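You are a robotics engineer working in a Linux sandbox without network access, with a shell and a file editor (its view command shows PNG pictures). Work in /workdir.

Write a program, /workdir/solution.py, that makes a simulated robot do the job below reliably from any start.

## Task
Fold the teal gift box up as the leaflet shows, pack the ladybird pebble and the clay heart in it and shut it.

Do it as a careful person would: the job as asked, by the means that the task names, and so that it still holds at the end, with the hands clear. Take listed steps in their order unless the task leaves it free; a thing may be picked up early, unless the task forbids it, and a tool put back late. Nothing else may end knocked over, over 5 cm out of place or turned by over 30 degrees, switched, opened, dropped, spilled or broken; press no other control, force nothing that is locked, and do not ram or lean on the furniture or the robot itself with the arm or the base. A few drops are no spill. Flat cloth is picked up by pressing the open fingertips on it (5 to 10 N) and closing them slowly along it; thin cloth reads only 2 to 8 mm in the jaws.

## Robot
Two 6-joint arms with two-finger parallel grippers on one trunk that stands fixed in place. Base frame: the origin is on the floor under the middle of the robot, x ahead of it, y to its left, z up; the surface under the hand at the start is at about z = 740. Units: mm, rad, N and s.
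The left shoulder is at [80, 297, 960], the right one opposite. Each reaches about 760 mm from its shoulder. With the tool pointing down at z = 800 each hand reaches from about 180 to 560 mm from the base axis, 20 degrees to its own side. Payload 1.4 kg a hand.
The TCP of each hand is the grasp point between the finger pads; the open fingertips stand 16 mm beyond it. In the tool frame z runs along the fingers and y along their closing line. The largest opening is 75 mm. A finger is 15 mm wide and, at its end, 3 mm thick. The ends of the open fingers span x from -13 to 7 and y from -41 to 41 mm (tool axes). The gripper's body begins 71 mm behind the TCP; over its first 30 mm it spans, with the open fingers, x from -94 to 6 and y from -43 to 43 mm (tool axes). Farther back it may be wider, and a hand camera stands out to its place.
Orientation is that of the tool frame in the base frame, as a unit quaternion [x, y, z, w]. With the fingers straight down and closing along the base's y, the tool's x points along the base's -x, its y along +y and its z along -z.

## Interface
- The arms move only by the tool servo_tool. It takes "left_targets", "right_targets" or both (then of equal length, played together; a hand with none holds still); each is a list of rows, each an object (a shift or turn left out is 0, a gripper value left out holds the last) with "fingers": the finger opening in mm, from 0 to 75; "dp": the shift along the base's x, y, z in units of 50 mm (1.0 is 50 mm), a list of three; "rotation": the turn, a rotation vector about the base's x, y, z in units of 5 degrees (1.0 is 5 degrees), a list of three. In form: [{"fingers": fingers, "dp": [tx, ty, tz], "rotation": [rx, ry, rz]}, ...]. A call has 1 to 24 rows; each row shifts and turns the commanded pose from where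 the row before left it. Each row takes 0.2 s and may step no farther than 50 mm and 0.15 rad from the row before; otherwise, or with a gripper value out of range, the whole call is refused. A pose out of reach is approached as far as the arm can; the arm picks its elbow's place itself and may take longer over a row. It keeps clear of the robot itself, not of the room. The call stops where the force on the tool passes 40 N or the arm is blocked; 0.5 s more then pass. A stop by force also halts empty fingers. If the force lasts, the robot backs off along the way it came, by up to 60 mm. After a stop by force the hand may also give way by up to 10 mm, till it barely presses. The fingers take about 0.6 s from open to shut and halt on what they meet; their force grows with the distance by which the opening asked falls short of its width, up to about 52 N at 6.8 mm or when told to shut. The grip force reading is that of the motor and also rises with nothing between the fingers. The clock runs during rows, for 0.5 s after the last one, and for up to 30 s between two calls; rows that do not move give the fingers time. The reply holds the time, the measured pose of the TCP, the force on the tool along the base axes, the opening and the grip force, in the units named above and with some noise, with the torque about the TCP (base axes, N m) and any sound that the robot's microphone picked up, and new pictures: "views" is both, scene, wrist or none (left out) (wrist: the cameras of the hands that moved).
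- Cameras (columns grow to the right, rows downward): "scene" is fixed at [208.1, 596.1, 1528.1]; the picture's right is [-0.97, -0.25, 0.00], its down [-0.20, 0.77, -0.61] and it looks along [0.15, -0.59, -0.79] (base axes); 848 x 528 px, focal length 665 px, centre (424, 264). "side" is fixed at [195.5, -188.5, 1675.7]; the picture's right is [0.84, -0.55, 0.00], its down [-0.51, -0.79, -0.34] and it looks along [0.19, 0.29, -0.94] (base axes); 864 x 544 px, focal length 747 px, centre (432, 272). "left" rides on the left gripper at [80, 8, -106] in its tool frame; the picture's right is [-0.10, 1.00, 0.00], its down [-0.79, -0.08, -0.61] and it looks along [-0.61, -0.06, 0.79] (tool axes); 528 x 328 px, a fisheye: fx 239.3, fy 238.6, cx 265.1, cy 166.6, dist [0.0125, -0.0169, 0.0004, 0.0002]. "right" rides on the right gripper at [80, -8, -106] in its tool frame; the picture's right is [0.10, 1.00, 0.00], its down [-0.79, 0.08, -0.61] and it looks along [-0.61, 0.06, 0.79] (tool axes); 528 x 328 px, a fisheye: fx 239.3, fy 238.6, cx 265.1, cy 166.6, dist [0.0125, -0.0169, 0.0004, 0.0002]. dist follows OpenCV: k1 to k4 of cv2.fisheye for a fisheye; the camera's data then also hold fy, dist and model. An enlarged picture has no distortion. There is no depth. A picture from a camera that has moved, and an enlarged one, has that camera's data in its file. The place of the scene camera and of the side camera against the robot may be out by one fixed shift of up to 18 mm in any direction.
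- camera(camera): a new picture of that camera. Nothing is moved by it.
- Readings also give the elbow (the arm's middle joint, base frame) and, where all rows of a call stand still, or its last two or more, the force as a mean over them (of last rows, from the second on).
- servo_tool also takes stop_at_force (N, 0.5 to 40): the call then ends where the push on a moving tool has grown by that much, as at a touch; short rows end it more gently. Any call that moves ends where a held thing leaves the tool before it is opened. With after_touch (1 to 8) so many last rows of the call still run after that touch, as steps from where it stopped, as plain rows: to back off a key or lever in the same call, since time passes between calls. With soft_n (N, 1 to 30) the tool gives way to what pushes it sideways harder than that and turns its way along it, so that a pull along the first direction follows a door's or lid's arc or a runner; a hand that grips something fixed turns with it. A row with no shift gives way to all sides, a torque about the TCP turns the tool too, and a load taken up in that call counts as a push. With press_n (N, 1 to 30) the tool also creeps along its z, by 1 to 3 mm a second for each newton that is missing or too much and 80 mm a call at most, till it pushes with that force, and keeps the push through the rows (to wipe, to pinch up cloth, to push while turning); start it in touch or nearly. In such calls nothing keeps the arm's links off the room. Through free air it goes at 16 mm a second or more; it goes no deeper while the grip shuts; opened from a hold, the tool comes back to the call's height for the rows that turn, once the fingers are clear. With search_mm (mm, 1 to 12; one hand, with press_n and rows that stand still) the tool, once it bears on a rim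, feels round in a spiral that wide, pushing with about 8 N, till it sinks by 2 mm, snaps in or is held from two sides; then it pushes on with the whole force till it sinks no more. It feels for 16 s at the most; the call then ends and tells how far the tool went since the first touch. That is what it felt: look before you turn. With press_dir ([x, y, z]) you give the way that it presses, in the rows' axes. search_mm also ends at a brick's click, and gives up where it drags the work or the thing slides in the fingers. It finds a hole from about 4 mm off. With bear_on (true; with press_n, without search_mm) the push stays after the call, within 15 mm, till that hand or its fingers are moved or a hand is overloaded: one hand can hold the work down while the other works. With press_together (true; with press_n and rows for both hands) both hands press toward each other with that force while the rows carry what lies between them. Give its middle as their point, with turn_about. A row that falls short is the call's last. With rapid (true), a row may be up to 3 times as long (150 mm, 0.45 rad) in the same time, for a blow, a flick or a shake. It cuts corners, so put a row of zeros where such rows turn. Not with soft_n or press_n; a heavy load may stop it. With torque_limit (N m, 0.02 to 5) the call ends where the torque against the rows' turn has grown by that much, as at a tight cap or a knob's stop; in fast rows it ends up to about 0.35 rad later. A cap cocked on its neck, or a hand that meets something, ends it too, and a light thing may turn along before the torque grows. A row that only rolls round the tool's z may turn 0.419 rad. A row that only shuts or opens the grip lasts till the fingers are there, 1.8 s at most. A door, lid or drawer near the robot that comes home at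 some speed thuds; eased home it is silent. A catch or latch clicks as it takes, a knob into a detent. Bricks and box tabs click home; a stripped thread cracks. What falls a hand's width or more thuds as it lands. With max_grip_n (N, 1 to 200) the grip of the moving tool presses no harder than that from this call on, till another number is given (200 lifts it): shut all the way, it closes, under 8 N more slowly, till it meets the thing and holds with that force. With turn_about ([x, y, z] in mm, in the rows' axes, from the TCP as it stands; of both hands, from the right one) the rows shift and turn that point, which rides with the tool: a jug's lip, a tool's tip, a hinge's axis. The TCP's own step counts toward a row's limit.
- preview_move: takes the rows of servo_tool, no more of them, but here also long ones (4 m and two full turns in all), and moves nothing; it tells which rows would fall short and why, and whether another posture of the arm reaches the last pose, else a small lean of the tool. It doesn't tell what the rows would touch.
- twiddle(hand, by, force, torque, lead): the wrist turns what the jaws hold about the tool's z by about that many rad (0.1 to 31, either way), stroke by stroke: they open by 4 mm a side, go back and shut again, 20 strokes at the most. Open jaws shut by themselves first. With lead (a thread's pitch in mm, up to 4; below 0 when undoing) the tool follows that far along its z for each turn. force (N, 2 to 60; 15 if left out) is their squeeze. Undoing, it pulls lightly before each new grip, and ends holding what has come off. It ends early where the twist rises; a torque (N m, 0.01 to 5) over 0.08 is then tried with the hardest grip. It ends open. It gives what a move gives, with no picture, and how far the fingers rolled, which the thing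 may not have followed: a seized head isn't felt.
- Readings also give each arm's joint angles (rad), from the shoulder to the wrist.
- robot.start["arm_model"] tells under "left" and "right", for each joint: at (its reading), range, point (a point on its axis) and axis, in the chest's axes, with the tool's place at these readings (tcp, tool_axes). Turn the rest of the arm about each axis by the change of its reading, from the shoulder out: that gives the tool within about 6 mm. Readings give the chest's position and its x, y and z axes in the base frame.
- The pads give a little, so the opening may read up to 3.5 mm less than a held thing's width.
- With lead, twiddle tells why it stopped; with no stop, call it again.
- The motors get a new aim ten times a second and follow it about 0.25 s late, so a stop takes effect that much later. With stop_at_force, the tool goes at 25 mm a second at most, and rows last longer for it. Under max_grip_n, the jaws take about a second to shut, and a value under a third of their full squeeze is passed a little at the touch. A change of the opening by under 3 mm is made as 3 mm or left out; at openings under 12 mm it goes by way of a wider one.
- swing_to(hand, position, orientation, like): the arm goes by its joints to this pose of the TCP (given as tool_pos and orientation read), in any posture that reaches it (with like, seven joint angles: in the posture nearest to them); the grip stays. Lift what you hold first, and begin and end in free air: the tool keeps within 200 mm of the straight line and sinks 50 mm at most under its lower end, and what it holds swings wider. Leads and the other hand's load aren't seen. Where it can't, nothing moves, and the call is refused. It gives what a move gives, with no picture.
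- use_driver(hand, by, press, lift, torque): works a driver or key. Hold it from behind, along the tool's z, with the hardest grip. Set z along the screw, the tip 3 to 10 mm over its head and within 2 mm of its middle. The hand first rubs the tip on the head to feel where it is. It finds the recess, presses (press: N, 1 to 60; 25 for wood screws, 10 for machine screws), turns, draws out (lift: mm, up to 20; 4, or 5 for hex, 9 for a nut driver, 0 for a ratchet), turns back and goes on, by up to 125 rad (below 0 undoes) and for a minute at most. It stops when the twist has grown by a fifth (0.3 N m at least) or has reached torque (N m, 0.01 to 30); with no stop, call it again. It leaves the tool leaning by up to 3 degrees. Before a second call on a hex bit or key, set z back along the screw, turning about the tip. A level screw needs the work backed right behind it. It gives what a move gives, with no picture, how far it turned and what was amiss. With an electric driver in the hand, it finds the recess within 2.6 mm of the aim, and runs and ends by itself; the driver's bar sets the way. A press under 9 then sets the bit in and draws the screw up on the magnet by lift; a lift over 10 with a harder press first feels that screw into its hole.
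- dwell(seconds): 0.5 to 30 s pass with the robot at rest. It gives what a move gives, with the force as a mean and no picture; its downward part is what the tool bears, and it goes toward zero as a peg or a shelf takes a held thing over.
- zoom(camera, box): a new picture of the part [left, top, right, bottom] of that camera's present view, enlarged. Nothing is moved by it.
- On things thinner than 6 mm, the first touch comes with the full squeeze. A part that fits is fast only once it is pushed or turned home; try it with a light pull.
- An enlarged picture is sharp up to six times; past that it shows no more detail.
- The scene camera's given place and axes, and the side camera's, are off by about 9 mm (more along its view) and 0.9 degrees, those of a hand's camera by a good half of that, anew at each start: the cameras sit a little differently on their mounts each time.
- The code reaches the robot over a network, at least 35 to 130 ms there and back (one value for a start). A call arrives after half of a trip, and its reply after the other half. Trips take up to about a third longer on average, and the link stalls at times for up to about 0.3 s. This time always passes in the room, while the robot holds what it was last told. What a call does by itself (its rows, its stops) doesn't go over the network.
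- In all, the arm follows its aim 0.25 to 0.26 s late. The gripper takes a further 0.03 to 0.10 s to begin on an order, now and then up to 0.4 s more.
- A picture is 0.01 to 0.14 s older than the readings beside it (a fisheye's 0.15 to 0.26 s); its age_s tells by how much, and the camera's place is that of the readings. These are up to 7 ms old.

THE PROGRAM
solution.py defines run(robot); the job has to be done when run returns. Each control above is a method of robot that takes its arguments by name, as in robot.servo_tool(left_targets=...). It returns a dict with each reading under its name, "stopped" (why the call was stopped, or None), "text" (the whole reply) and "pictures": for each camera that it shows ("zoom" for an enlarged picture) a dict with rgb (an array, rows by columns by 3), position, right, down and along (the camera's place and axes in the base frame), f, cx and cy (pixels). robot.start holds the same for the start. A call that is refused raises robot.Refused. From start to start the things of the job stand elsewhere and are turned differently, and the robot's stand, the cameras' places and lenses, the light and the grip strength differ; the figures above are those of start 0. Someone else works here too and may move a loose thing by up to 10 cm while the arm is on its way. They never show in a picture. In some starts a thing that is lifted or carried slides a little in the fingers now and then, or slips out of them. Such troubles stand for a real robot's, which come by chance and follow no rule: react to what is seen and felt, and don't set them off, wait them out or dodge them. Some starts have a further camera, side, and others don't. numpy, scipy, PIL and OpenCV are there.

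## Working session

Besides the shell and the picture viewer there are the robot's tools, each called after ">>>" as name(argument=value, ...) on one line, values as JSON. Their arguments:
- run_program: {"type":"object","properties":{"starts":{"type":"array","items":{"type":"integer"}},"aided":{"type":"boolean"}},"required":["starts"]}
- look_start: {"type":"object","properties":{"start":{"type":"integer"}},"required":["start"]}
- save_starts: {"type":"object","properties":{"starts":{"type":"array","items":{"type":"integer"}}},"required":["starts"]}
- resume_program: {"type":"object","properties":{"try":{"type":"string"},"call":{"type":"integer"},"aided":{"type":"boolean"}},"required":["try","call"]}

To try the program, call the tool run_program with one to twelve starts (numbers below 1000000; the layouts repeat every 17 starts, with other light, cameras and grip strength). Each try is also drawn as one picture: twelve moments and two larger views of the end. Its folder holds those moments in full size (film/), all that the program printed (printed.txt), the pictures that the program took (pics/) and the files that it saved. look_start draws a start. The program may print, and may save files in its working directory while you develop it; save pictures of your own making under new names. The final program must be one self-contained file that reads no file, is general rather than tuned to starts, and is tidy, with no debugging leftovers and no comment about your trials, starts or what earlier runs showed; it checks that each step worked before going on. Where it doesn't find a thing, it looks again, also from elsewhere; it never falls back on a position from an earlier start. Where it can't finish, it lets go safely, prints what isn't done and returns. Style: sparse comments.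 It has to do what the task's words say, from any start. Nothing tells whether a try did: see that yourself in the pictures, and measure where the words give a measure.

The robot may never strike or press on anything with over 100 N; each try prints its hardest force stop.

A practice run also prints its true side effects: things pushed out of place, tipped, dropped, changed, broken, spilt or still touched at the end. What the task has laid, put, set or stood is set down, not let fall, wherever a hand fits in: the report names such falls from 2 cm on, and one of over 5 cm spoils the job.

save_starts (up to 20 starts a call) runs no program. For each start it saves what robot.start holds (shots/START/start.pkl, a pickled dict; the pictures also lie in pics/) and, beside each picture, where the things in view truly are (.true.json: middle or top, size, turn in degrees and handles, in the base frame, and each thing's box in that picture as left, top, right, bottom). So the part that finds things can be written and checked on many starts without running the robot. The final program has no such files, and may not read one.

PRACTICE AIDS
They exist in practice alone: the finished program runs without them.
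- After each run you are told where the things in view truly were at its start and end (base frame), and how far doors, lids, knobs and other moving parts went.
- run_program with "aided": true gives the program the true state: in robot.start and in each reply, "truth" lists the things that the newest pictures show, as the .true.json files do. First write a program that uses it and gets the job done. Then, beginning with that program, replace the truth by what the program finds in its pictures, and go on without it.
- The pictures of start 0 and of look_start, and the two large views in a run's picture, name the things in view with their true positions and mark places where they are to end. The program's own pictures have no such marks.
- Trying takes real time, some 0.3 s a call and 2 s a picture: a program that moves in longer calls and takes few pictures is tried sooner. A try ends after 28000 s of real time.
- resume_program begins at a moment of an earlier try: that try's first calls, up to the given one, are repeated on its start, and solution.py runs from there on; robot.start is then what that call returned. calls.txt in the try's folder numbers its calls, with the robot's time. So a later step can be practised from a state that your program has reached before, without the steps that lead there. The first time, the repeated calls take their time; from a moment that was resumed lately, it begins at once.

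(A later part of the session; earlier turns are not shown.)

```bash
cd /workdir; cat src/f_job.py
```

```text
class Job(Folder):
    """The steps in their order, each one checked and tried again where need be."""

    attempt = 0
    outcomes = ()  # the hinge angles that the move under way may leave, likeliest first

    def ensure(self, done, action, *arguments, tries=4):
        why = "it didn't work out"
        for attempt in range(tries):
            try:
                if done():
                    return
                self.attempt, self.outcomes = attempt, ()
                action(*arguments)
            except Trouble as trouble:
                why = trouble
                print("trouble:", trouble)
                self.recover()
        if not done():
            raise Trouble(why)

    def clear_hands(self):
        for side, arm in self.arms.items():
            if self.aim(side)[2, 3] < 140:
                with suppress(Trouble):
                    self.go(side, *[(self.aim(side), (0, 0, 0), min(75, arm.opening + 12))] * 4, max_grip_n=200)
                    self.go(side, backed(self.aim(side), 40), shifted(backed(self.aim(side), 50), 0, 0, 20))
            with suppress(Trouble):
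                self.rest(side)

    def recover(self):
        self.clear_hands()
        with suppress(Trouble):
            self.look({name: angle for name, angle in self.angles.items() if angle > 3}, *self.outcomes)

    def plan_places(self):
        """Where the back wall is raised, with the lid still flat, and where the rest is folded."""
        def squeeze(angles, place, room):
            return 6 * max(0, room - self.table.margin(corners(angles, place)).min(), self.table.near_edge + 65 - place[0])

        places = [STATION + (x, y, 0) for x, y in product(range(-120, 61, 10), range(-80, 81, 10))]
        self.station = min(places, key=lambda p: norm((p - STATION - (20, 0, 0)) * (5, 1, 0)) + squeeze({"back": 90}, p, 60))
        yaws = steps(self.place[2], STATION[2], 15)
        self.outset = min((p for p in places if p[0] + 0.4 * p[1] < 372), key=lambda p: norm(p - self.station) + max(squeeze({}, turned(p, yaw), 20) for yaw in yaws))

    def leeway(self, P):
        """How far these points lie from where the card and the hands will pass."""
        places = [*np.linspace(self.place, self.outset, 5), self.station] + [turned(self.outset, yaw) for yaw in steps(self.place[2], STATION[2], 10)]
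        card = np.concatenate([dots({}, place) for place in places])[:, :2]
        x, y, _ = np.abs(apply(inv(on_table(*self.station)), np.c_[P, 0 * P[:, 0]]) + (0, 65, 0)).T
        return np.minimum(KDTree(card).query(P)[0] - 12, np.maximum(x - 310, y - 85))

    def parking(self, item, free):
        P = Table.GRID[::2, ::2, :2].reshape(-1, 2)
        side = -1 if item.place[1] > 0 else 1
        P = P[(P[:, 0] > max(self.table.near_edge + 50, 290)) & (norm(P - self.arms[side].point[0, :2], axis=1) < 540)]
        merit = np.minimum(np.minimum(free(P), self.table.margin(P) + 25), 62) - 0.02 * norm(P - (470, -300 * side), axis=1)
        return P[merit.argmax()]

    def grasps(self, item, leans):
        near = -1 if item.place[1] > 0 else 1
        for side, (x, y, turn), lean in product((near, -near), item.grips, leans):
            hand = tool((-2 * sin(lean), 0, 6), (sin(lean), 0, cos(lean)), OUTWARD)
            poses = [on_table(*item.place) @ frame((x, y, 0), rot(np.radians(turn + flip) * UP)) @ hand for flip in (0, 180)]
            for T in sorted(poses, key=lambda T: T[:2, 0] @ (1, side)):
                if self.roomy(side, [T, shifted(T, 0, 0, 50)], 66):
                    yield side, lean, T

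    def carry(self, item, side, start, end, height):
        """Picks the item up and sets it down again; poses are in the robot's frame."""
        arm, start, end = self.arms[side], inv(self.box) @ start, inv(self.box) @ end
        self.rest(-side)
        self.swing(side, shifted(start, 0, 0, 45), 66)
        self.follow(side, [(start, (0, 0, -1))] * 6)
        self.grip(side, 0, 24)
        if not 33 < arm.opening < 52:
            raise Trouble(f"the {item.name} wasn't caught")
        self.go(side, shifted(start, 0, 0, 25), step=12, carrying=True)
        item.place = np.r_[(self.box @ end)[:2, 3], 0]
        self.swing(side, backed(end, height), carrying=True)
        self.go(side, backed(end, 6), end, (end, (0, 0, -2)), step=10, carrying=True)
        self.show("carry", side); self.snap("carry", side)
        self.go(side, *[(end, (0, 0, 0), arm.opening + 11)] * 4, backed(end, height), step=12, max_grip_n=200)

    def out_of_way(self, item):
        self.find(item)
        return self.leeway(item.place[None, :2])[0] > 40

    def park(self, item, free):
        x, y = self.parking(item, free)
        for (side, lean, T), turn in product(list(self.grasps(item, (0, 20, 32, 43))), (150, 120, 90, 60)):
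            camera = np.array([cos(turn), -side * sin(turn), 0])
            end = tool((x, y, T[2, 3]), cos(lean) * UP + sin(lean) * camera, camera)
            if self.roomy(side, [end, backed(end, 40)], 66):
                return self.carry(item, side, T, end, 30)
        raise Trouble(f"the {item.name} is out of reach")

    def pack(self, item, slot):
        self.find(item)
        for side, lean, T in self.grasps(item, (32, 22)):
            return self.carry(item, side, T, self.box @ tool((26 * slot, 2, 9 + (32 - lean) / 3), (0, -sin(32), cos(32)), FRONTWARD), 85)
        self.park(item, lambda P: norm(P - self.place[:2], axis=1) - 160)

    def packed(self, item):
        """Looks into the tray for an item that ought to lie there."""
        if item.place is None or (np.abs(apply(inv(self.box), item.place)[:2]) > (76, 49)).any():
            return False
        side = min(NAME, key=lambda side: abs(self.aim(side)[0, 3]))
        self.swing(side, tool((-20, -25, 130), (0.35, -0.2, 1), OUTWARD, side), 0)
        self.look()
        floor = apply(self.box, list(product(range(-72, 73, 2), range(-46, 47, 2), [14])))
        view = self.view(side, floor)
        self.snap("inside", side); self.note(item.name, 4 * sample(np.uint8(item.colour(view.rgb)), view.project(floor), 0).sum())
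        return sample(np.uint8(item.colour(view.rgb)), view.project(floor), 0).sum() > 100

    def lies_at(self, goal, tolerance):
        return norm((self.place - goal)[:2] * (1, 0.7)) < tolerance and abs(wrap(self.place[2] - goal[2])) < tolerance / 3

    def bring(self, goal, spots, tolerance, tries=10):
        def push():
            miss = np.r_[goal[:2] - self.place[:2], wrap(goal[2] - self.place[2])]
            level = turned(goal, self.place[2])
            cramped = abs(miss[2]) > 25 and norm(level - self.place) > 35 and self.table.margin(apply(self.box, PIVOT))[0] < 235
            self.clear_hands()
            if self.locked(1):
                self.drag(1, goal)
            else:
                self.slide(level if cramped else goal + np.clip(0.2 * miss, -8, 8) * (1, 1, 0.4), spots)
            self.rest()
            self.look(spread=(40, 40, 18))

        self.ensure(lambda: self.lies_at(goal, tolerance), push, tries=tries)

    def centre(self):
        with suppress(Trouble):
            self.bring(self.station, SIDE_SPOTS, 14, 2)

    def raise_back(self):
        self.hold(-1, (165, 18), 40, (0.75, 0, 1), 20)
        if self.angles["back"] < 6:
            self.prise(1, "back", (95, 107), 33, gap=3.5, skew=-5)
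            self.rest(1)
            self.look({"back": 12})
        if self.angles["back"] > 5:
            self.outcomes = {"back": 77, "lid": 0, ("wing", 1): 0}, {"back": 40}, {}
            self.swing_wall("back", (80, 195), (0.8, -0.1, 1), 138, (1.5, 1.2), 12)
            self.rest(1)
            self.look(*self.outcomes)

    def raise_front(self):
        self.centre()
        if self.angles["front"] < 7:
            self.prise(1, "front", (50, -110), 28 + 3 * self.attempt)
            self.rest(1)
            self.look({"front": 12})
        if self.angles["front"] > 6:
            self.hold(-1, (42, 23), 24, (0.5, -0.12, 1))
            self.outcomes = {"front": 75}, {}
            self.swing_wall("front", (42, -110), (0.8, -0.25, 1), 132, (6, 3.5), 10, (75, 35))
            self.let_go(-1)
            self.rest()
            self.look(*self.outcomes)

    def lift(self, side):
        return apply(folded(self.angles)["inner", side], (side * 210.7, 0, 0))[2]

    def lift_flap(self, side):
        self.prise(side, ("inner", side), (side * 210.7, -25), 42, 12, (5, 7, 3.5, 8)[self.attempt])
        self.rest(side)
        self.look({("inner", side): 16})

    def turn_ear(self, side, wall):
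        self.centre()
        self.hold(-side, (35, -2), 38, (0.6, -0.03, 1))
        ear = wall + " ear", side
        self.outcomes = {wall: min(self.angles[wall], 64), ear: 97}, {ear: 45}, {}
        self.fold_ear(side, wall)
        self.rest(side)
        self.look(*self.outcomes)

    def stand_walls(self, side):
        for wall in WALLS:
            if self.angles[wall] < 69:
                self.brace(side, [wall])
                self.let_go(side)
        bias = -1.4
        for least in (85, 84, 81, 78):
            self.rest(side)
            self.look(dict.fromkeys(WALLS, 73))
            self.brace(side, WALLS, bias)
            self.bear(side, 18)
            self.look(dict.fromkeys(WALLS, 88), {})
            if min(self.angles[wall] for wall in WALLS) > least:
                return
            bias += 0.08 * (self.angles["front"] - self.angles["back"])
            self.let_go(side)
        raise Trouble("the long walls don't stand")

    def lock_side(self, side):
        self.centre()
        self.ensure(lambda: self.locked(side) or self.lift(side) > 7, self.lift_flap, side)
        if self.locked(-side):
            self.steady(-side)
            self.bear(-side, 6)
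            self.look()
        else:
            self.stand_walls(-side)
        self.latching, self.outcomes = side, self.roll_outcomes(side)
        if not self.locked(side):
            self.latched.discard(side)
            self.roll(side)
        self.latch(side)
        if self.locked(-side):
            self.release(-side)
        else:
            self.let_go(-side)

    def stays_locked(self, side):
        """Looks along the side wall, from where it shows if it has sprung back."""
        self.rest(-side)
        self.swing(side, tool((85, -15, 130), (0, -0.5, 1), FRONTWARD, side), 0)
        self.look(*self.roll_outcomes(side))
        self.rest(side)
        return self.locked(side)

    def roll_outcomes(self, side):
        home = {"front": 89, "back": 89, ("front ear", side): 90, ("back ear", side): 90, **flap(side, 90, 88, 91)}
        walls = {} if self.locked(-side) else dict.fromkeys(WALLS, 70)
        return home, *[{**walls, **flap(side, *angles)} for angles in ((50, 30, 75), (50, 0, 78), (45, 5, 25), (10, 5, 80), (0, 0, 20))]

    def locked(self, side):
        outer, top, inner = (self.angles[name] for name in flap(side, 0, 0, 0))
        return outer > 82 and top + inner > 165

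    def hold_tray(self, side):
        if not self.arms[side].load.any():
            self.steady(side, 15)
            self.look()

    def turn_tuck(self):
        self.hold_tray(-1)
        self.outcomes = {"lid": 0, "tuck": 70}, {"tuck": 100}, {"tuck": 30}, {}
        self.bend_tuck(1, 120 + 10 * self.attempt)
        self.rest(1)
        self.look(*self.outcomes)

    def turn_wing(self, side):
        self.hold_tray(-side)
        self.outcomes = {"lid": 0, ("wing", side): 94}, {("wing", side): 50}, {}
        self.fold_wing(side, 165 + 2.5 * self.attempt)
        self.rest(side)
        self.look(*self.outcomes)

    def shut_lid(self):
        if self.attempt and self.angles["lid"] < 25:
            self.fold_lid()
        self.lean_on(-1)
        self.look()
        self.outcomes = {"lid": 91, "tuck": 89}, {"lid": 50, "tuck": 70}, {"lid": 10, "tuck": 70, ("wing", -1): 90, ("wing", 1): 90}
        self.shut(1, 8 + 6 * self.attempt)
        self.let_go(-1)
        self.rest()
        self.look(*self.outcomes)

    def prepare(self):
        self.ensure(lambda: self.table, self.survey, tries=3)
        self.plan_places()
        self.mark("survey")
        for item in self.items.values():
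            with suppress(Trouble):
                self.ensure(lambda: self.out_of_way(item), self.park, item, self.leeway, tries=2)
        self.rest()
        self.look()
        self.mark("parked")
        self.bring(self.outset, SPOTS, 20)

    def raise_walls(self):
        self.ensure(lambda: self.angles["back"] > 62, self.raise_back)
        self.let_go(-1)
        self.rest()
        self.look({"back": 77})
        self.mark("back")
        self.bring(self.station, LOW_SPOTS, 10)
        self.mark("station")
        for side in NAME:
            self.ensure(lambda: self.lift(side) > 8, self.lift_flap, side)
        self.mark("flaps")
        self.ensure(lambda: self.angles["front"] > 62, self.raise_front)

    def turn_ears(self):
        for side in (1, -1):
            for wall in WALLS[::-1]:
                self.ensure(lambda: self.angles[wall + " ear", side] > 72, self.turn_ear, side, wall)
            self.let_go(-side)
            self.rest()
            self.look({wall: self.angles[wall] for wall in WALLS})

    def lock_sides(self):
        for side in (1, -1, 1):  # the first wall is pressed home again once the tray is square
            self.latching = None
            self.ensure(lambda: self.latching and self.stays_locked(side), self.lock_side, side)
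            self.mark("lock" + NAME[side] + str(len(self.latched)))

    def pack_items(self):
        self.centre()
        for slot, item in self.items.items():
            self.ensure(lambda: self.packed(item), self.pack, item, slot, tries=6)
        self.rest()
        self.look()

    def fold_lid(self):
        self.ensure(lambda: self.angles["tuck"] > 52, self.turn_tuck, tries=6)
        for side in (1, -1):
            self.ensure(lambda: self.angles["wing", side] > 88, self.turn_wing, side)
            self.release(-side)
            self.rest()
            self.look()

    def close(self):
        self.ensure(lambda: self.angles["lid"] > 86, self.shut_lid)

    STEPS = {
        prepare: "laying the blank ready", raise_walls: "raising the front and back walls", turn_ears: "folding the ears in",
        lock_sides: "locking the side walls", pack_items: "packing the pebble and the heart", fold_lid: "folding the lid's flaps", close: "shutting the lid",
    }
```

```bash
cd /workdir; ls runs | tail -25; cat build.sh; cat final.py; cat dev/x3.py; ls dev; cat runs/116_start36/printed.txt | cut -c1-300 | tail -30
```

```text
111_start22
111_start24
111_start25
111_start27
111_start28
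111_start33
112_start33
113_start33
114_start33
115_start33
116_start34
116_start35
116_start36
116_start37
116_start38
116_start39
116_start40
116_start41
116_start42
116_start43
117_start36
118_start36
119_start36
120_start36
121_start36
#!/bin/bash
cat src/*.py dev/dbg.py "$@" > solution.py; python3 -c "import ast;ast.parse(open('solution.py').read())"
import glob,re,ast
s=''.join(open(f).read() for f in sorted(glob.glob('src/*.py')))
s=re.sub(r'(?m)^ *(self\.(show|snap|mark|note)\(|print\("trouble:"|self\.shade = ).*\n','',s)
assert not re.search(r'self\.(show|snap|mark|note)\(',s); ast.parse(s); open('solution.py','w').write(s); print(s.count('\n'),'lines')
def main(j):
    R=j.robot.r
    j.place=np.array([425.,-3,-90])
    def cmd(side,T,load):
        a=j.arms[side]; T=j.box@T; a.aim_q=a.posture(T); a.lead=np.zeros(6)
        return a.target(T,(np.r_[load,0,0,0][:6].reshape(2,3)@j.box[:3,:3].T).ravel())
    def rows(side,Ts):
        old=j.arms[side].reading; out=[]
        for T in Ts:
            out.append({'dp':((T-old)[:3,3]/50).tolist(),'rotation':(np.degrees(rotvec(T[:3,:3]@old[:3,:3].T))/5).tolist()}); old=T
        return out
    def astride(side,tilt,force):
        T=tool((76+85*tilt,32,13),(-tilt,-sin(46),cos(46)),FRONTWARD,side); return cmd(side,T,np.r_[-force*UP,np.cross(85*T[:3,2],force*UP)])
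    tilts=np.arange(-.1,.45,.025); first=True
    for side in (-1,1):
      for y,z,lean,f,t in ((-14,43,43,6,0),(-14,43,43,0,0),(-14,43,43,12,0),(15,43,35,6,0),(15,25,43,6,0),(30,25,46,6,0),(30,43,46,6,0),(10,43,52,6,0),(20,35,55,6,0),(-25,46,35,6,0),(-20,40,28,6,0),(-14,43,43,6,.05)):
        try: H=cmd(-side,tool((79.6,y,z),(t,-sin(lean),cos(lean)),FRONTWARD,-side),(0,0,-f))
        except Exception as e: print(side,y,z,lean,'no posture'); continue
        out=[]
        for force in (5,14,28):
            L=[astride(side,t,force) for t in tilts]; L=[shifted(L[0],0,-120*side,60)]+L
            r=R.preview_move(**{NAME[side]+'_targets':rows(side,L),NAME[-side]+'_targets':rows(-side,[shifted(H,0,120*side,60)]+[H]*len(tilts))})
            if first: print(r['text'][:700]); first=False
            m=re.search(r'row (\d+): the arm would meet',r['text'])
            out.append(f'{tilts[max(0,int(m[1])-2)]:.3f}' if m else r['text'][-60:])
        print(side,y,z,lean,f,t,out)
arm.py
base0.py
base1.py
cal15.py
cal7.py
dbg.py
e1.py
e2.py
e3.py
fake.py
kin.py
track0.py
util.py
x1.py
x2.py
x3.py
Stopped because the box isn't to be made out. Not done: locking the side walls, packing the pebble and the heart, folding the lid's flaps, shutting the lid.
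```

```bash
cd /workdir; wc -l runs/116_start36/calls.txt; sed -n 355,420p runs/116_start36/calls.txt | cut -c1-260
```

```text
471 runs/116_start36/calls.txt
355 698.4 s servo_tool
356 699.2 s servo_tool
357 704.6 s servo_tool
358 706.5 s servo_tool
359 708.3 s servo_tool
360 709.8 s servo_tool
361 710.5 s servo_tool
362 711.3 s servo_tool
363 712.1 s servo_tool
364 714.6 s servo_tool
365 716.3 s servo_tool
366 717.1 s servo_tool
367 717.9 s servo_tool
368 718.6 s servo_tool
369 719.4 s servo_tool
370 720.5 s servo_tool
371 722.1 s servo_tool
372 723.5 s servo_tool
373 726.3 s servo_tool
374 727.1 s swing_to
375 728.2 s dwell
376 728.2 s camera
377 728.3 s zoom
378 733.2 s servo_tool
379 742.0 s servo_tool
380 743.1 s dwell
381 743.2 s camera
382 743.3 s zoom
383 746.7 s dwell
384 746.8 s camera
385 746.8 s camera
386 756.8 s servo_tool
387 760.9 s servo_tool
388 761.9 s dwell
389 762.0 s camera
390 762.0 s camera
391 770.3 s servo_tool
392 771.1 s swing_to
393 775.1 s servo_tool
394 776.2 s dwell
395 776.3 s zoom
396 776.4 s zoom
397 780.8 s dwell
398 780.8 s camera
399 780.9 s camera
400 791.8 s servo_tool
401 795.8 s servo_tool
402 796.9 s dwell
403 796.9 s camera
404 797.0 s camera
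405 808.3 s servo_tool
406 812.3 s servo_tool
407 813.4 s dwell
408 813.5 s camera
409 813.5 s zoom
410 817.0 s dwell
411 817.0 s camera
412 817.1 s camera
413 826.5 s servo_tool
414 830.5 s servo_tool
415 831.6 s dwell
416 831.6 s camera
417 831.7 s camera
418 840.2 s servo_tool
419 844.2 s servo_tool
420 845.3 s dwell
```

```bash
cd /workdir; cat dev/dbg.py; cat dev/x1.py dev/x2.py; for r in 117 118 119 120; do echo == $r; cut -c1-260 runs/${r}_start36/printed.txt | head -70; done
```

```text
import pickle, builtins, traceback, zlib, base64, time, sys
np.set_printoptions(precision=1, suppress=True, linewidth=200)
_out=open('out.txt','w')
def print(*a): builtins.print(*a,file=_out,flush=True)
TN={'front wall':'front','back wall':'back','lid':'lid','tuck flap':'tuck'}
for _s,_n in NAME.items():
    for _a,_b in (('front ear','front ear'),('back ear','back ear'),('lid wing','wing'),('outer wall','outer'),('wall top','top'),('inner wall','inner')): TN[f'{_n} {_a}']=(_b,_s)
def short(k): return k if isinstance(k,str) else ''.join(w[0] for w in k[0].split())+'?RL'[k[1]]
def fmt(A): return ' '.join(f'{short(k)}={v:.0f}' for k,v in A.items() if abs(v)>1.5)
class Spy:
    def __init__(s,robot):
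        s.r=robot; s.start=robot.start; s.Refused=robot.Refused; s.n=globals().get('N0',0); s.truth={}; s.log=[]; s.moved=0; s.t=0; s.note(robot.start)
    def note(s,r):
        for t in r.get('truth',[]): s.truth[t['name'].replace('teal gift box ','')]=dict(t,n=s.n)
    def fresh(s): return {k:t for k,t in s.truth.items() if t['n']>=s.moved}
    def true_angles(s): return {TN[k]:s.fresh()[k]['now'] for k in TN if k in s.fresh()}
    def __getattr__(s,name):
        def f(**kw):
            r=getattr(s.r,name)(**kw); s.n+=1
            if 'left_tool_pos' in r: s.moved=s.n; s.t=r['time']; s.last=r
            s.note(r)
            s.log.append(dict(n=s.n,name=name,r={k:v for k,v in r.items() if k!='pictures'}))
            for l in r['text'].split('\n'):
                if not l.startswith(('left_','right_','time','chest','left joints','right joints','taken','stops so far')) and 'times; it has' not in l and l.strip(): print('  >>',s.n,l[:200])
            return r
        return f
class Debug:
    trace=0
    def go(s,side,*path,**kw):
        if not s.trace or len(path)<8: return super().go(side,*path,**kw)
        for k in range(0,len(path),s.trace):
            super().go(side,*path[k:k+s.trace],**dict(kw,views='wrist')); T,G=s.pose(side),s.aim(side); b=s.robot.truth['teal gift box']
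            s.save(s.robot.last['pictures'][NAME[side]],'tr')
            print('  ',s.robot.n,k+s.trace,T[:3,3].round(),'e',(T-G)[:3,3].round(),np.degrees(rotvec(T[:3,:3]@G[:3,:3].T)).round(),'F',(s.box[:3,:3].T@s.robot.last[NAME[side]+'_wrist_force']).round(),'o',s.arms[side].opening,'g',s.robot.last[NAME[side]+'_gripper_force'],b['centre'],b['yaw'],fmt(s.robot.true_angles()))
    def show(s,tag,*sides):
        for h in sides:
            T,G=s.pose(h),s.aim(h)
            print('   #',s.robot.n,tag,'?RL'[h],'p',T[:3,3],'err',(T-G)[:3,3],'F',s.box[:3,:3].T@s.robot.last[NAME[h]+'_wrist_force'],'o',s.arms[h].opening,'g',s.robot.last[NAME[h]+'_gripper_force'])
    def save(s,p,tag): cv2.imwrite(f'p{s.robot.n:03d}_{tag}.jpg',p['rgb'][...,::-1])
    def snap(s,tag,*cams,at=(0,20,60),w=520,quiet=False):
        for cam in cams or ('scene',):
            if cam in NAME: s.save(s.robot.camera(camera=NAME[cam])['pictures'][NAME[cam]],tag); continue
            if not hasattr(s,'_c'+cam): setattr(s,'_c'+cam,s.robot.camera(camera=cam)['pictures'][cam])
            c=getattr(s,'_c'+cam); d=apply(s.box,at)-c['position']; z=d@c['along']
            u=d@c['right']/z*c['f']+c['cx']; v=d@c['down']/z*c['f']+c['cy']; k=w/2*c['f']/z
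            s.save(s.robot.zoom(camera=cam,box=[int(max(0,u-k)),int(max(0,v-k*.63)),int(min(u+k,c['rgb'].shape[1])),int(min(v+k*.63,c['rgb'].shape[0]))])['pictures']['zoom'],tag)
        b=s.robot.truth.get('teal gift box')
        if b and not quiet: print(s.robot.n,' ',tag,b['centre'],b['yaw'],b['tilt'],fmt({k:v for k,v in s.robot.true_angles().items() if abs(v-s.angles[k])>1.5}))
    def note(s,*a): print(s.robot.n,*a)
    def mark(s,tag):
        st=dict(job={k:getattr(s,k,None) for k in ('place','angles','station','outset','G','bearing','latched')},table=vars(s.table),items={h:i.place for h,i in s.items.items()},
                arms={h:{k:getattr(a,k) for k in ('errors','command','aim_q','load','lead','mount')} for h,a in s.arms.items()},
                start=dict(arm_model=s.robot.start['arm_model'],pictures={n:dict(s.robot.start['pictures'][n],rgb=0*s.robot.start['pictures'][n]['rgb']) for n in NAME.values()}))
        open(f'mark_{tag}.txt','w').write(f'\nSTATE={base64.b64encode(zlib.compress(pickle.dumps(st)))!r}\nN0={s.robot.n}\n'); print('MARK',tag,s.robot.n,f't={s.robot.t:.0f} cpu={time.process_time():.0f}')
    def restore(s,st):
        vars(s).update(st['job']); s.table=Table.__new__(Table); vars(s.table).update(st['table'])
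        for h in NAME: vars(s.arms[h]).update(st['arms'][h]); s.items[h].place=st['items'][h]
RAW=[]; LOOKS=[]
class View(View):
    def __init__(s,picture,pose,balls):
        RAW.append((dict(picture,rgb=cv2.imencode('.jpg',picture['rgb'][...,::-1],[1,96,7,0x111111])[1]),pose,balls)); super().__init__(picture,pose,balls)
class Oracle(Debug,Job):
    cheat=False; patience=3
    def recover(s):
        s.patience-=1
        if s.patience<0: raise KeyboardInterrupt
        super().recover()
    def mine(s,x,y,yaw):
        T=s.G@on_table(x,y,yaw); return np.array([*T[:2,3],wrap(np.degrees(np.arctan2(T[1,0],T[0,0]))+90)-90])
    def true_place(s):
        t=s.robot.fresh(); b=s.robot.truth['teal gift box']
        F=folded({**s.angles,**s.robot.true_angles()}); P=[[0,0]]; Q=[b['centre'][:2]]
        for k,n in TN.items():
            if k in t and (isinstance(n,str) or n[0] in('outer','top','inner')): P.append(apply(F[n],PANELS[n].hinge)[:2]); Q.append(t[k]['pivot'][:2])
        P,Q=np.array(P)@[1,1j],np.array(Q)@[1,1j]; z=np.sum((Q-Q.mean())*np.conj(P-P.mean()))+3000*np.exp(1j*np.radians(b['yaw'])); z/=abs(z); c=Q.mean()-z*P.mean()
        return np.array([c.real,c.imag,np.degrees(np.angle(z))] if np.abs(c+z*P-Q).max()<2 else [*b['centre'][:2],b['yaw']])
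    def calibrate(s,shots):
        pickle.dump((RAW[-len(shots):],[(a.name,q) for a,q,_ in shots]),open(f'cal{s.robot.n}.pkl','wb'))
        r=super().calibrate(shots); s.snap('cal'); s.G=s.box@inv(on_table(*s.true_place())); return r
    def look(s,*guesses,**kw):
        RAW.clear(); d=dict(n=s.robot.n,place=s.place,angles=dict(s.angles),guesses=guesses,kw=kw,who=sys._getframe(1).f_code.co_name); fail=None
        try: super().look(*guesses,**kw)
        except Trouble as e: fail=e
        s.snap(d['who'],quiet=True); P=s.mine(*s.true_place()); A=s.robot.true_angles(); tilt=s.robot.truth['teal gift box']['tilt']
        LOOKS.append(dict(d,raw=RAW[:],arms={h:dict(vars(a)) for h,a in s.arms.items()},last={k:v for k,v in s.robot.last.items() if k not in('truth','pictures')},true=(P,A,tilt),got=(s.place,dict(s.angles))))
        print(s.robot.n,d['who'],P,*[f'tilt {tilt}']*(tilt>1),fmt({k:v for k,v in A.items() if abs(v-d['angles'][k])>1.5}),'| err',(s.place-P+180)%360-180,fmt({k:s.angles[k]-v for k,v in A.items()}),f'sh {s.fit.share:.2f}','FAIL'*bool(fail),'BAD'*bool(norm((s.place-P+180)%360-180)>4 or max([abs(s.angles[k]-v) for k,v in A.items()],default=0)>8))
        if s.cheat and (fail or norm(s.place-P)>2.5 or max([abs(s.angles[k]-v) for k,v in A.items()],default=0)>4): s.place=P; s.angles={**s.angles,**A}; print('   CHEAT')
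        elif fail: raise fail
    def track(s,*a):
        s.fit=super().track(*a); return s.fit
    def find(s,item):
        super().find(item); t=s.robot.truth.get(item.name)
        if t: P=s.mine(*t['centre'][:2],t['yaw']); print(s.robot.n,item.name,P,t['centre'][2],t['tilt'],'err',item.place[:2]-P[:2],round(wrap(item.place[2]-P[2])))
def run(robot):
    spy=Spy(robot)
    try:
        st=pickle.loads(zlib.decompress(base64.b64decode(STATE))) if 'STATE' in globals() else None
        if st: spy.start=dict(spy.start,**st['start'])
        j=Oracle(spy)
        if st: j.restore(st)
        main(j)
    except Trouble as e: print('TROUBLE',e)
    except KeyboardInterrupt: print('ABORT')
    except Exception: print(traceback.format_exc())
    finally: pickle.dump(spy.log,open('log.pkl','wb')); pickle.dump(LOOKS,open('looks.pkl','wb'))
def chain(j,first='prepare',last='close'):
    names=[f.__name__ for f in j.STEPS]
    for n in names[names.index(first):names.index(last)+1]: getattr(j,n)(); j.mark(n)
def closeup(j,side,P,half,tag):
    arm,lens=j.arms[side],j.lenses[side]; m=np.clip(lens.project(apply(inv(arm.camera(arm.links)),P)),half,lens.size-half)
    j.save(j.robot.zoom(camera=arm.name,box=[int(p) for p in (*m-half,*m+half)])['pictures']['zoom'],tag)
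def main(spy):
    j=oracle(spy); j.look(); j.rest()
    j.prise(1,'back',(92,107.3),42,0,-5); j.look()
    if j.angles['back']<3: return
    j.hold(-1,170,10); j.look()
    pre,path=j.sweep(1,'back',(80,195),(.8,-.2,1),OUTWARD,138,1.2,12)
    j.swing(1,shifted(pre,0,0,30),0); j.go(1,pre,*path); j.show('sw',1); j.snap('sw')
    j.wait(8); j.go(1,*[p[0] for p in path[::-1][:14]]); j.go(1,backed(j.aim(1),40)); j.let_go(-1); j.rest(); j.look(); j.mark('back')
    for k in range(3):
        j.slide(j.place+(STATION-j.place)*1.2,LOW_SPOTS); j.rest(); j.look()
        if np.abs((j.place-STATION)/(12,12,5)).max()<1: break
    j.mark('s2')
    for s in NAME: j.prise(s,('inner',s),(s*210.7,-25),50,22); j.rest(s); j.look()
    j.prise(1,'front',(60,-110),32); j.look(); j.mark('prised')
def main(j):
    j.latching=None
    j.ensure(lambda: j.latching and j.stays_locked(1), j.lock_side, 1)
    j.wait(20); j.snap('end',1,-1)
== 117
== 118
== 119
== 120
```

```bash
cd /workdir; cat src/d_sight.py
```

```text
STATION = np.array([400.0, 0.0, -90.0])
FRONTWARD, OUTWARD, UP = np.array([(0.0, -1, 0), (1, 0, 0), (0, 0, 1)])
LOOKOUTS = [
    ((150, -30, 200), UP, OUTWARD), ((70, 70, 90), UP, OUTWARD), ((50, -70, 80), (0, 0.2, 1), OUTWARD),
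    ((60, 0, 110), (0.5, -0.1, 1), OUTWARD), ((50, 0, 90), (0.2, -0.6, 1), OUTWARD), ((150, -40, 80), (0, -0.1, 1), FRONTWARD),
    ((80, 0, 90), (1, 0, 1), FRONTWARD), ((70, 0, 90), (1, -0.1, 1), (-1, -0.2, 0)), ((60, 20, 90), (0.6, -0.7, 1), (-0.8, -1, 0)),
    ((60, 0, 100), (0, -0.6, 1), FRONTWARD), ((100, -40, 90), (-0.4, -0.15, 1), FRONTWARD), ((230, 40, 170), (0.1, -0.1, 1), (-1, -0.6, 0)),
    ((290, -100, 220), UP, FRONTWARD),
]
FAR = (130, 130, 42)
ARM_SPREAD = np.repeat([0.01, 0.03, 5, 0.012, 5, 0.007], 3)


class Eyes(Hands):
    """Calibrates the arms on the flat blank and keeps track of things with the hands' cameras."""

    def __init__(self, robot):
        super().__init__(robot)
        self.place, self.items, self.table = STATION, make_items(), None
        self.lenses = {side: View(robot.start["pictures"][name], np.eye(4), []) for side, name in NAME.items()}

    @property
    def obstacles(self):
        balls = [(*item.place[:2], TABLE, 27) for item in self.items.values() if item.place is not None]
        return np.array([(0, 0, 0, 1), *balls, *(self.table.balls if self.table else ())])

    def view(self, side, subject=None):
        """A hand's picture, enlarged on the points of subject if they take up only a part of it."""
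        arm, lens, picture = self.arms[side], self.lenses[side], None
        if subject is not None:
            pixels = np.clip(lens.project(apply(inv(arm.camera(arm.links)), subject)), 0, lens.size)
            half = max(np.ptp(pixels, axis=0).max() / 2 + 14, 70)
            if half < 150:
                middle = np.clip((pixels.min(0) + pixels.max(0)) / 2, half, lens.size - half)
                picture = self.robot.zoom(camera=arm.name, box=[int(p) for p in (*middle - half, *middle + half)])["pictures"]["zoom"]
        picture = picture or self.robot.camera(camera=arm.name)["pictures"][arm.name]
        pose = arm.camera(arm.links) @ inv(arm.reading @ arm.mount) @ camera_pose(picture)
        balls = np.concatenate([a.balls(a.q, a.opening) for a in self.arms.values()])
        return View(picture, pose, balls[norm(balls[:, :3] - pose[:3, 3], axis=1) > 70])

    def visit(self, side, lookout, opening=None):
        self.swing(side, inv(self.box) @ on_table(*STATION) @ tool(*lookout, side), opening)

    def look_around(self):
        shots = []
        for side in NAME:
            self.visit(side, LOOKOUTS[-1], 75)
        for side, lookout in product(NAME, LOOKOUTS):
            self.visit(side, lookout)
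            self.wait(0.5)
            shots.append((self.arms[side], self.arms[side].links, self.view(side)))
        return shots

    def calibrate(self, shots):
        """Finds the blank and the arms' errors together; tells which share of the pictures agree with the result."""
        self.place = search([shots[k + len(LOOKOUTS) * i][2] for k in (0, 3) for i in (0, 1)], self.angles, STATION, (220, 260, 180))[0]
        rigid = np.zeros(3 + len(HINGES))
        for rough in (True, False):
            sights = []
            for arm, q, view in shots:
                place = search([view], self.angles, self.place, (45, 45, 8))[0] if rough else self.place
                fit = Fit([view], place, self.angles, rigid, (15, 0.07), (16, 12, 8, 5, 3) if rough else (8, 4, 2))
                if fit.share > 0.6 and fit.matched.sum() > 60:
                    spread = inv(fit.information[-6:, -6:]) + np.diag(np.repeat([0.4, 0.002], 3) ** 2)
                    sights.append((arm, q, inv(view.pose) @ on_table(*place), inv(np.linalg.cholesky(spread))))

            def misses(x):
                self.arms[-1].errors, self.arms[1].errors = x[3:].reshape(2, -1) * ARM_SPREAD
                gaps = [(weights, seen @ inv(on_table(*x[:3])) @ arm.camera(q)) for arm, q, seen, weights in sights]
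                r = np.concatenate([weights @ np.r_[D[:3, 3], rotvec(D[:3, :3])] for weights, D in gaps] + [[]])
                return np.r_[r / (1 + r ** 2 / 6) ** 0.3, x[3:]]

            best = least_squares(misses, np.r_[self.place, self.arms[-1].errors / ARM_SPREAD, self.arms[1].errors / ARM_SPREAD], ftol=1e-4, max_nfev=25)
            agreeing = np.sum(norm(misses(best.x)[:6 * len(sights)].reshape(-1, 6), axis=1) < 6)
            self.place = np.r_[best.x[:2], wrap(best.x[2] + 90) - 90]
            for arm, q, view in shots:
                view.pose = arm.camera(q)
            self.note("cal", len(sights), agreeing, best.fun[:6 * len(sights)].std().round(2), best.nfev, self.place)
        return agreeing / len(shots)

    def survey(self):
        shots = self.look_around()
        if self.calibrate(shots) > 0.8:
            views = [view for *_, view in shots]
            self.table = Table(views, self.place)
            for item in self.items.values():
                self.spot(item, views)

    def track(self, views, places, guesses):
        moved = [name for name in HINGES if any(name in guess for guess in guesses)]
        found = [descend(views, place, {**self.angles, **guess}, moved, 15 * rank) for place in places for rank, guess in enumerate(guesses)]
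        _, place, angles = min(found, key=lambda state: state[0])
        spread = [5, 5, 2] + [6 if name in moved else 0.3 + 1.5 * (angles[name] > 3) for name in HINGES]
        return Fit(views, place, angles, spread, [(1.5, 0.007) if arm.load.any() else (0.7, 0.003) for arm in self.arms.values()], (8, 5, 3))

    def look(self, *guesses, spread=None):
        """Measures the box anew. guesses: hinge angles that may hold by now, likeliest first; spread: how far it may have slid."""
        guesses = guesses or [{}]
        shown = ["base", "front", "back"] + [name for name, panel in PANELS.items() if any(hinge in guesses[0] for hinge in panel.hinges)]
        subject = np.concatenate([apply(folded({**self.angles, **guess}, self.place)[name], PANELS[name].corners) for guess, name in product(guesses, shown)])
        for spread, elsewhere in ((spread, False), (FAR, False), (FAR, True)):
            for side, arm in self.arms.items():
                if elsewhere and not arm.load.any():
                    self.visit(side, ((190, -30, 200), UP, OUTWARD))
            self.wait(0.5)
            views = [self.view(side, None if spread else subject) for side in NAME]
            fit = self.track(views, search(views, {**self.angles, **guesses[0]}, self.place, spread, 3) if spread else [self.place], guesses)
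            if fit.share > 0.5:
                self.place, self.angles = fit.place, fit.angles
                return
        raise Trouble("the box isn't to be made out")

    def spot(self, item, views):
        sightings = [(fit - 0.1 * (self.table.margin(place)[0] < -15), *place) for view in views for fit, *place in item.sightings(view)]
        fit, *place = max(sightings, default=[0])
        if fit > 0.8:
            item.place = np.array(place)
        return fit > 0.8

    def roomy(self, side, poses, opening):
        """Whether the arm can take all these poses with its hand and links clear of things."""
        postures = [self.arms[side].posture(T) for T in poses]
        return all(q is not None for q in postures) and self.room(side, postures, opening)[:, 2 * len(FINGER):].min() > 8

    def peer(self, item):
        """Looks down on where the item was last seen."""
        for _ in range(3):
            x, y, _ = item.place
            near = -1 if y > 0 else 1
            for lean, side, turn in product((0, 15, 30, 40), (near, -near), (180, 135, 90, 45)):
                toward = unit((self.arms[side].point[0] - (x, y, 0)) * (1, 1, 0))
                T = tool((x, y, TABLE), cos(lean) * UP + sin(lean) * toward, (cos(turn), -side * sin(turn), 0)) @ frame([-20, 0, -130])
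                if self.roomy(side, [T], 0) and self.arms[side].posture(T)[2] > 0.78:
                    break
            else:
                return False
            self.swing(side, inv(self.box) @ T)
            self.wait(0.5)
            if not self.spot(item, [self.view(side)]):
                return False
            if norm(item.place[:2] - (x, y)) < 50:
                return self.spot(item, [self.view(side, apply(on_table(*item.place), item.layers[0]))])

    def find(self, item):
        if item.place is not None and self.peer(item):
            return
        views = []
        for side in NAME:
            self.visit(side, LOOKOUTS[-1], 75)
        for side, lookout in product(NAME, LOOKOUTS[:2] + LOOKOUTS[-2:]):
            with suppress(Trouble):
                self.visit(side, (np.maximum(lookout[0], (170, -100, 130)), *lookout[1:]))
                self.wait(0.5)
                views.append(self.view(side))
        if not (self.spot(item, views) and self.peer(item)):
            raise Trouble(f"the {item.name} isn't to be seen")
```

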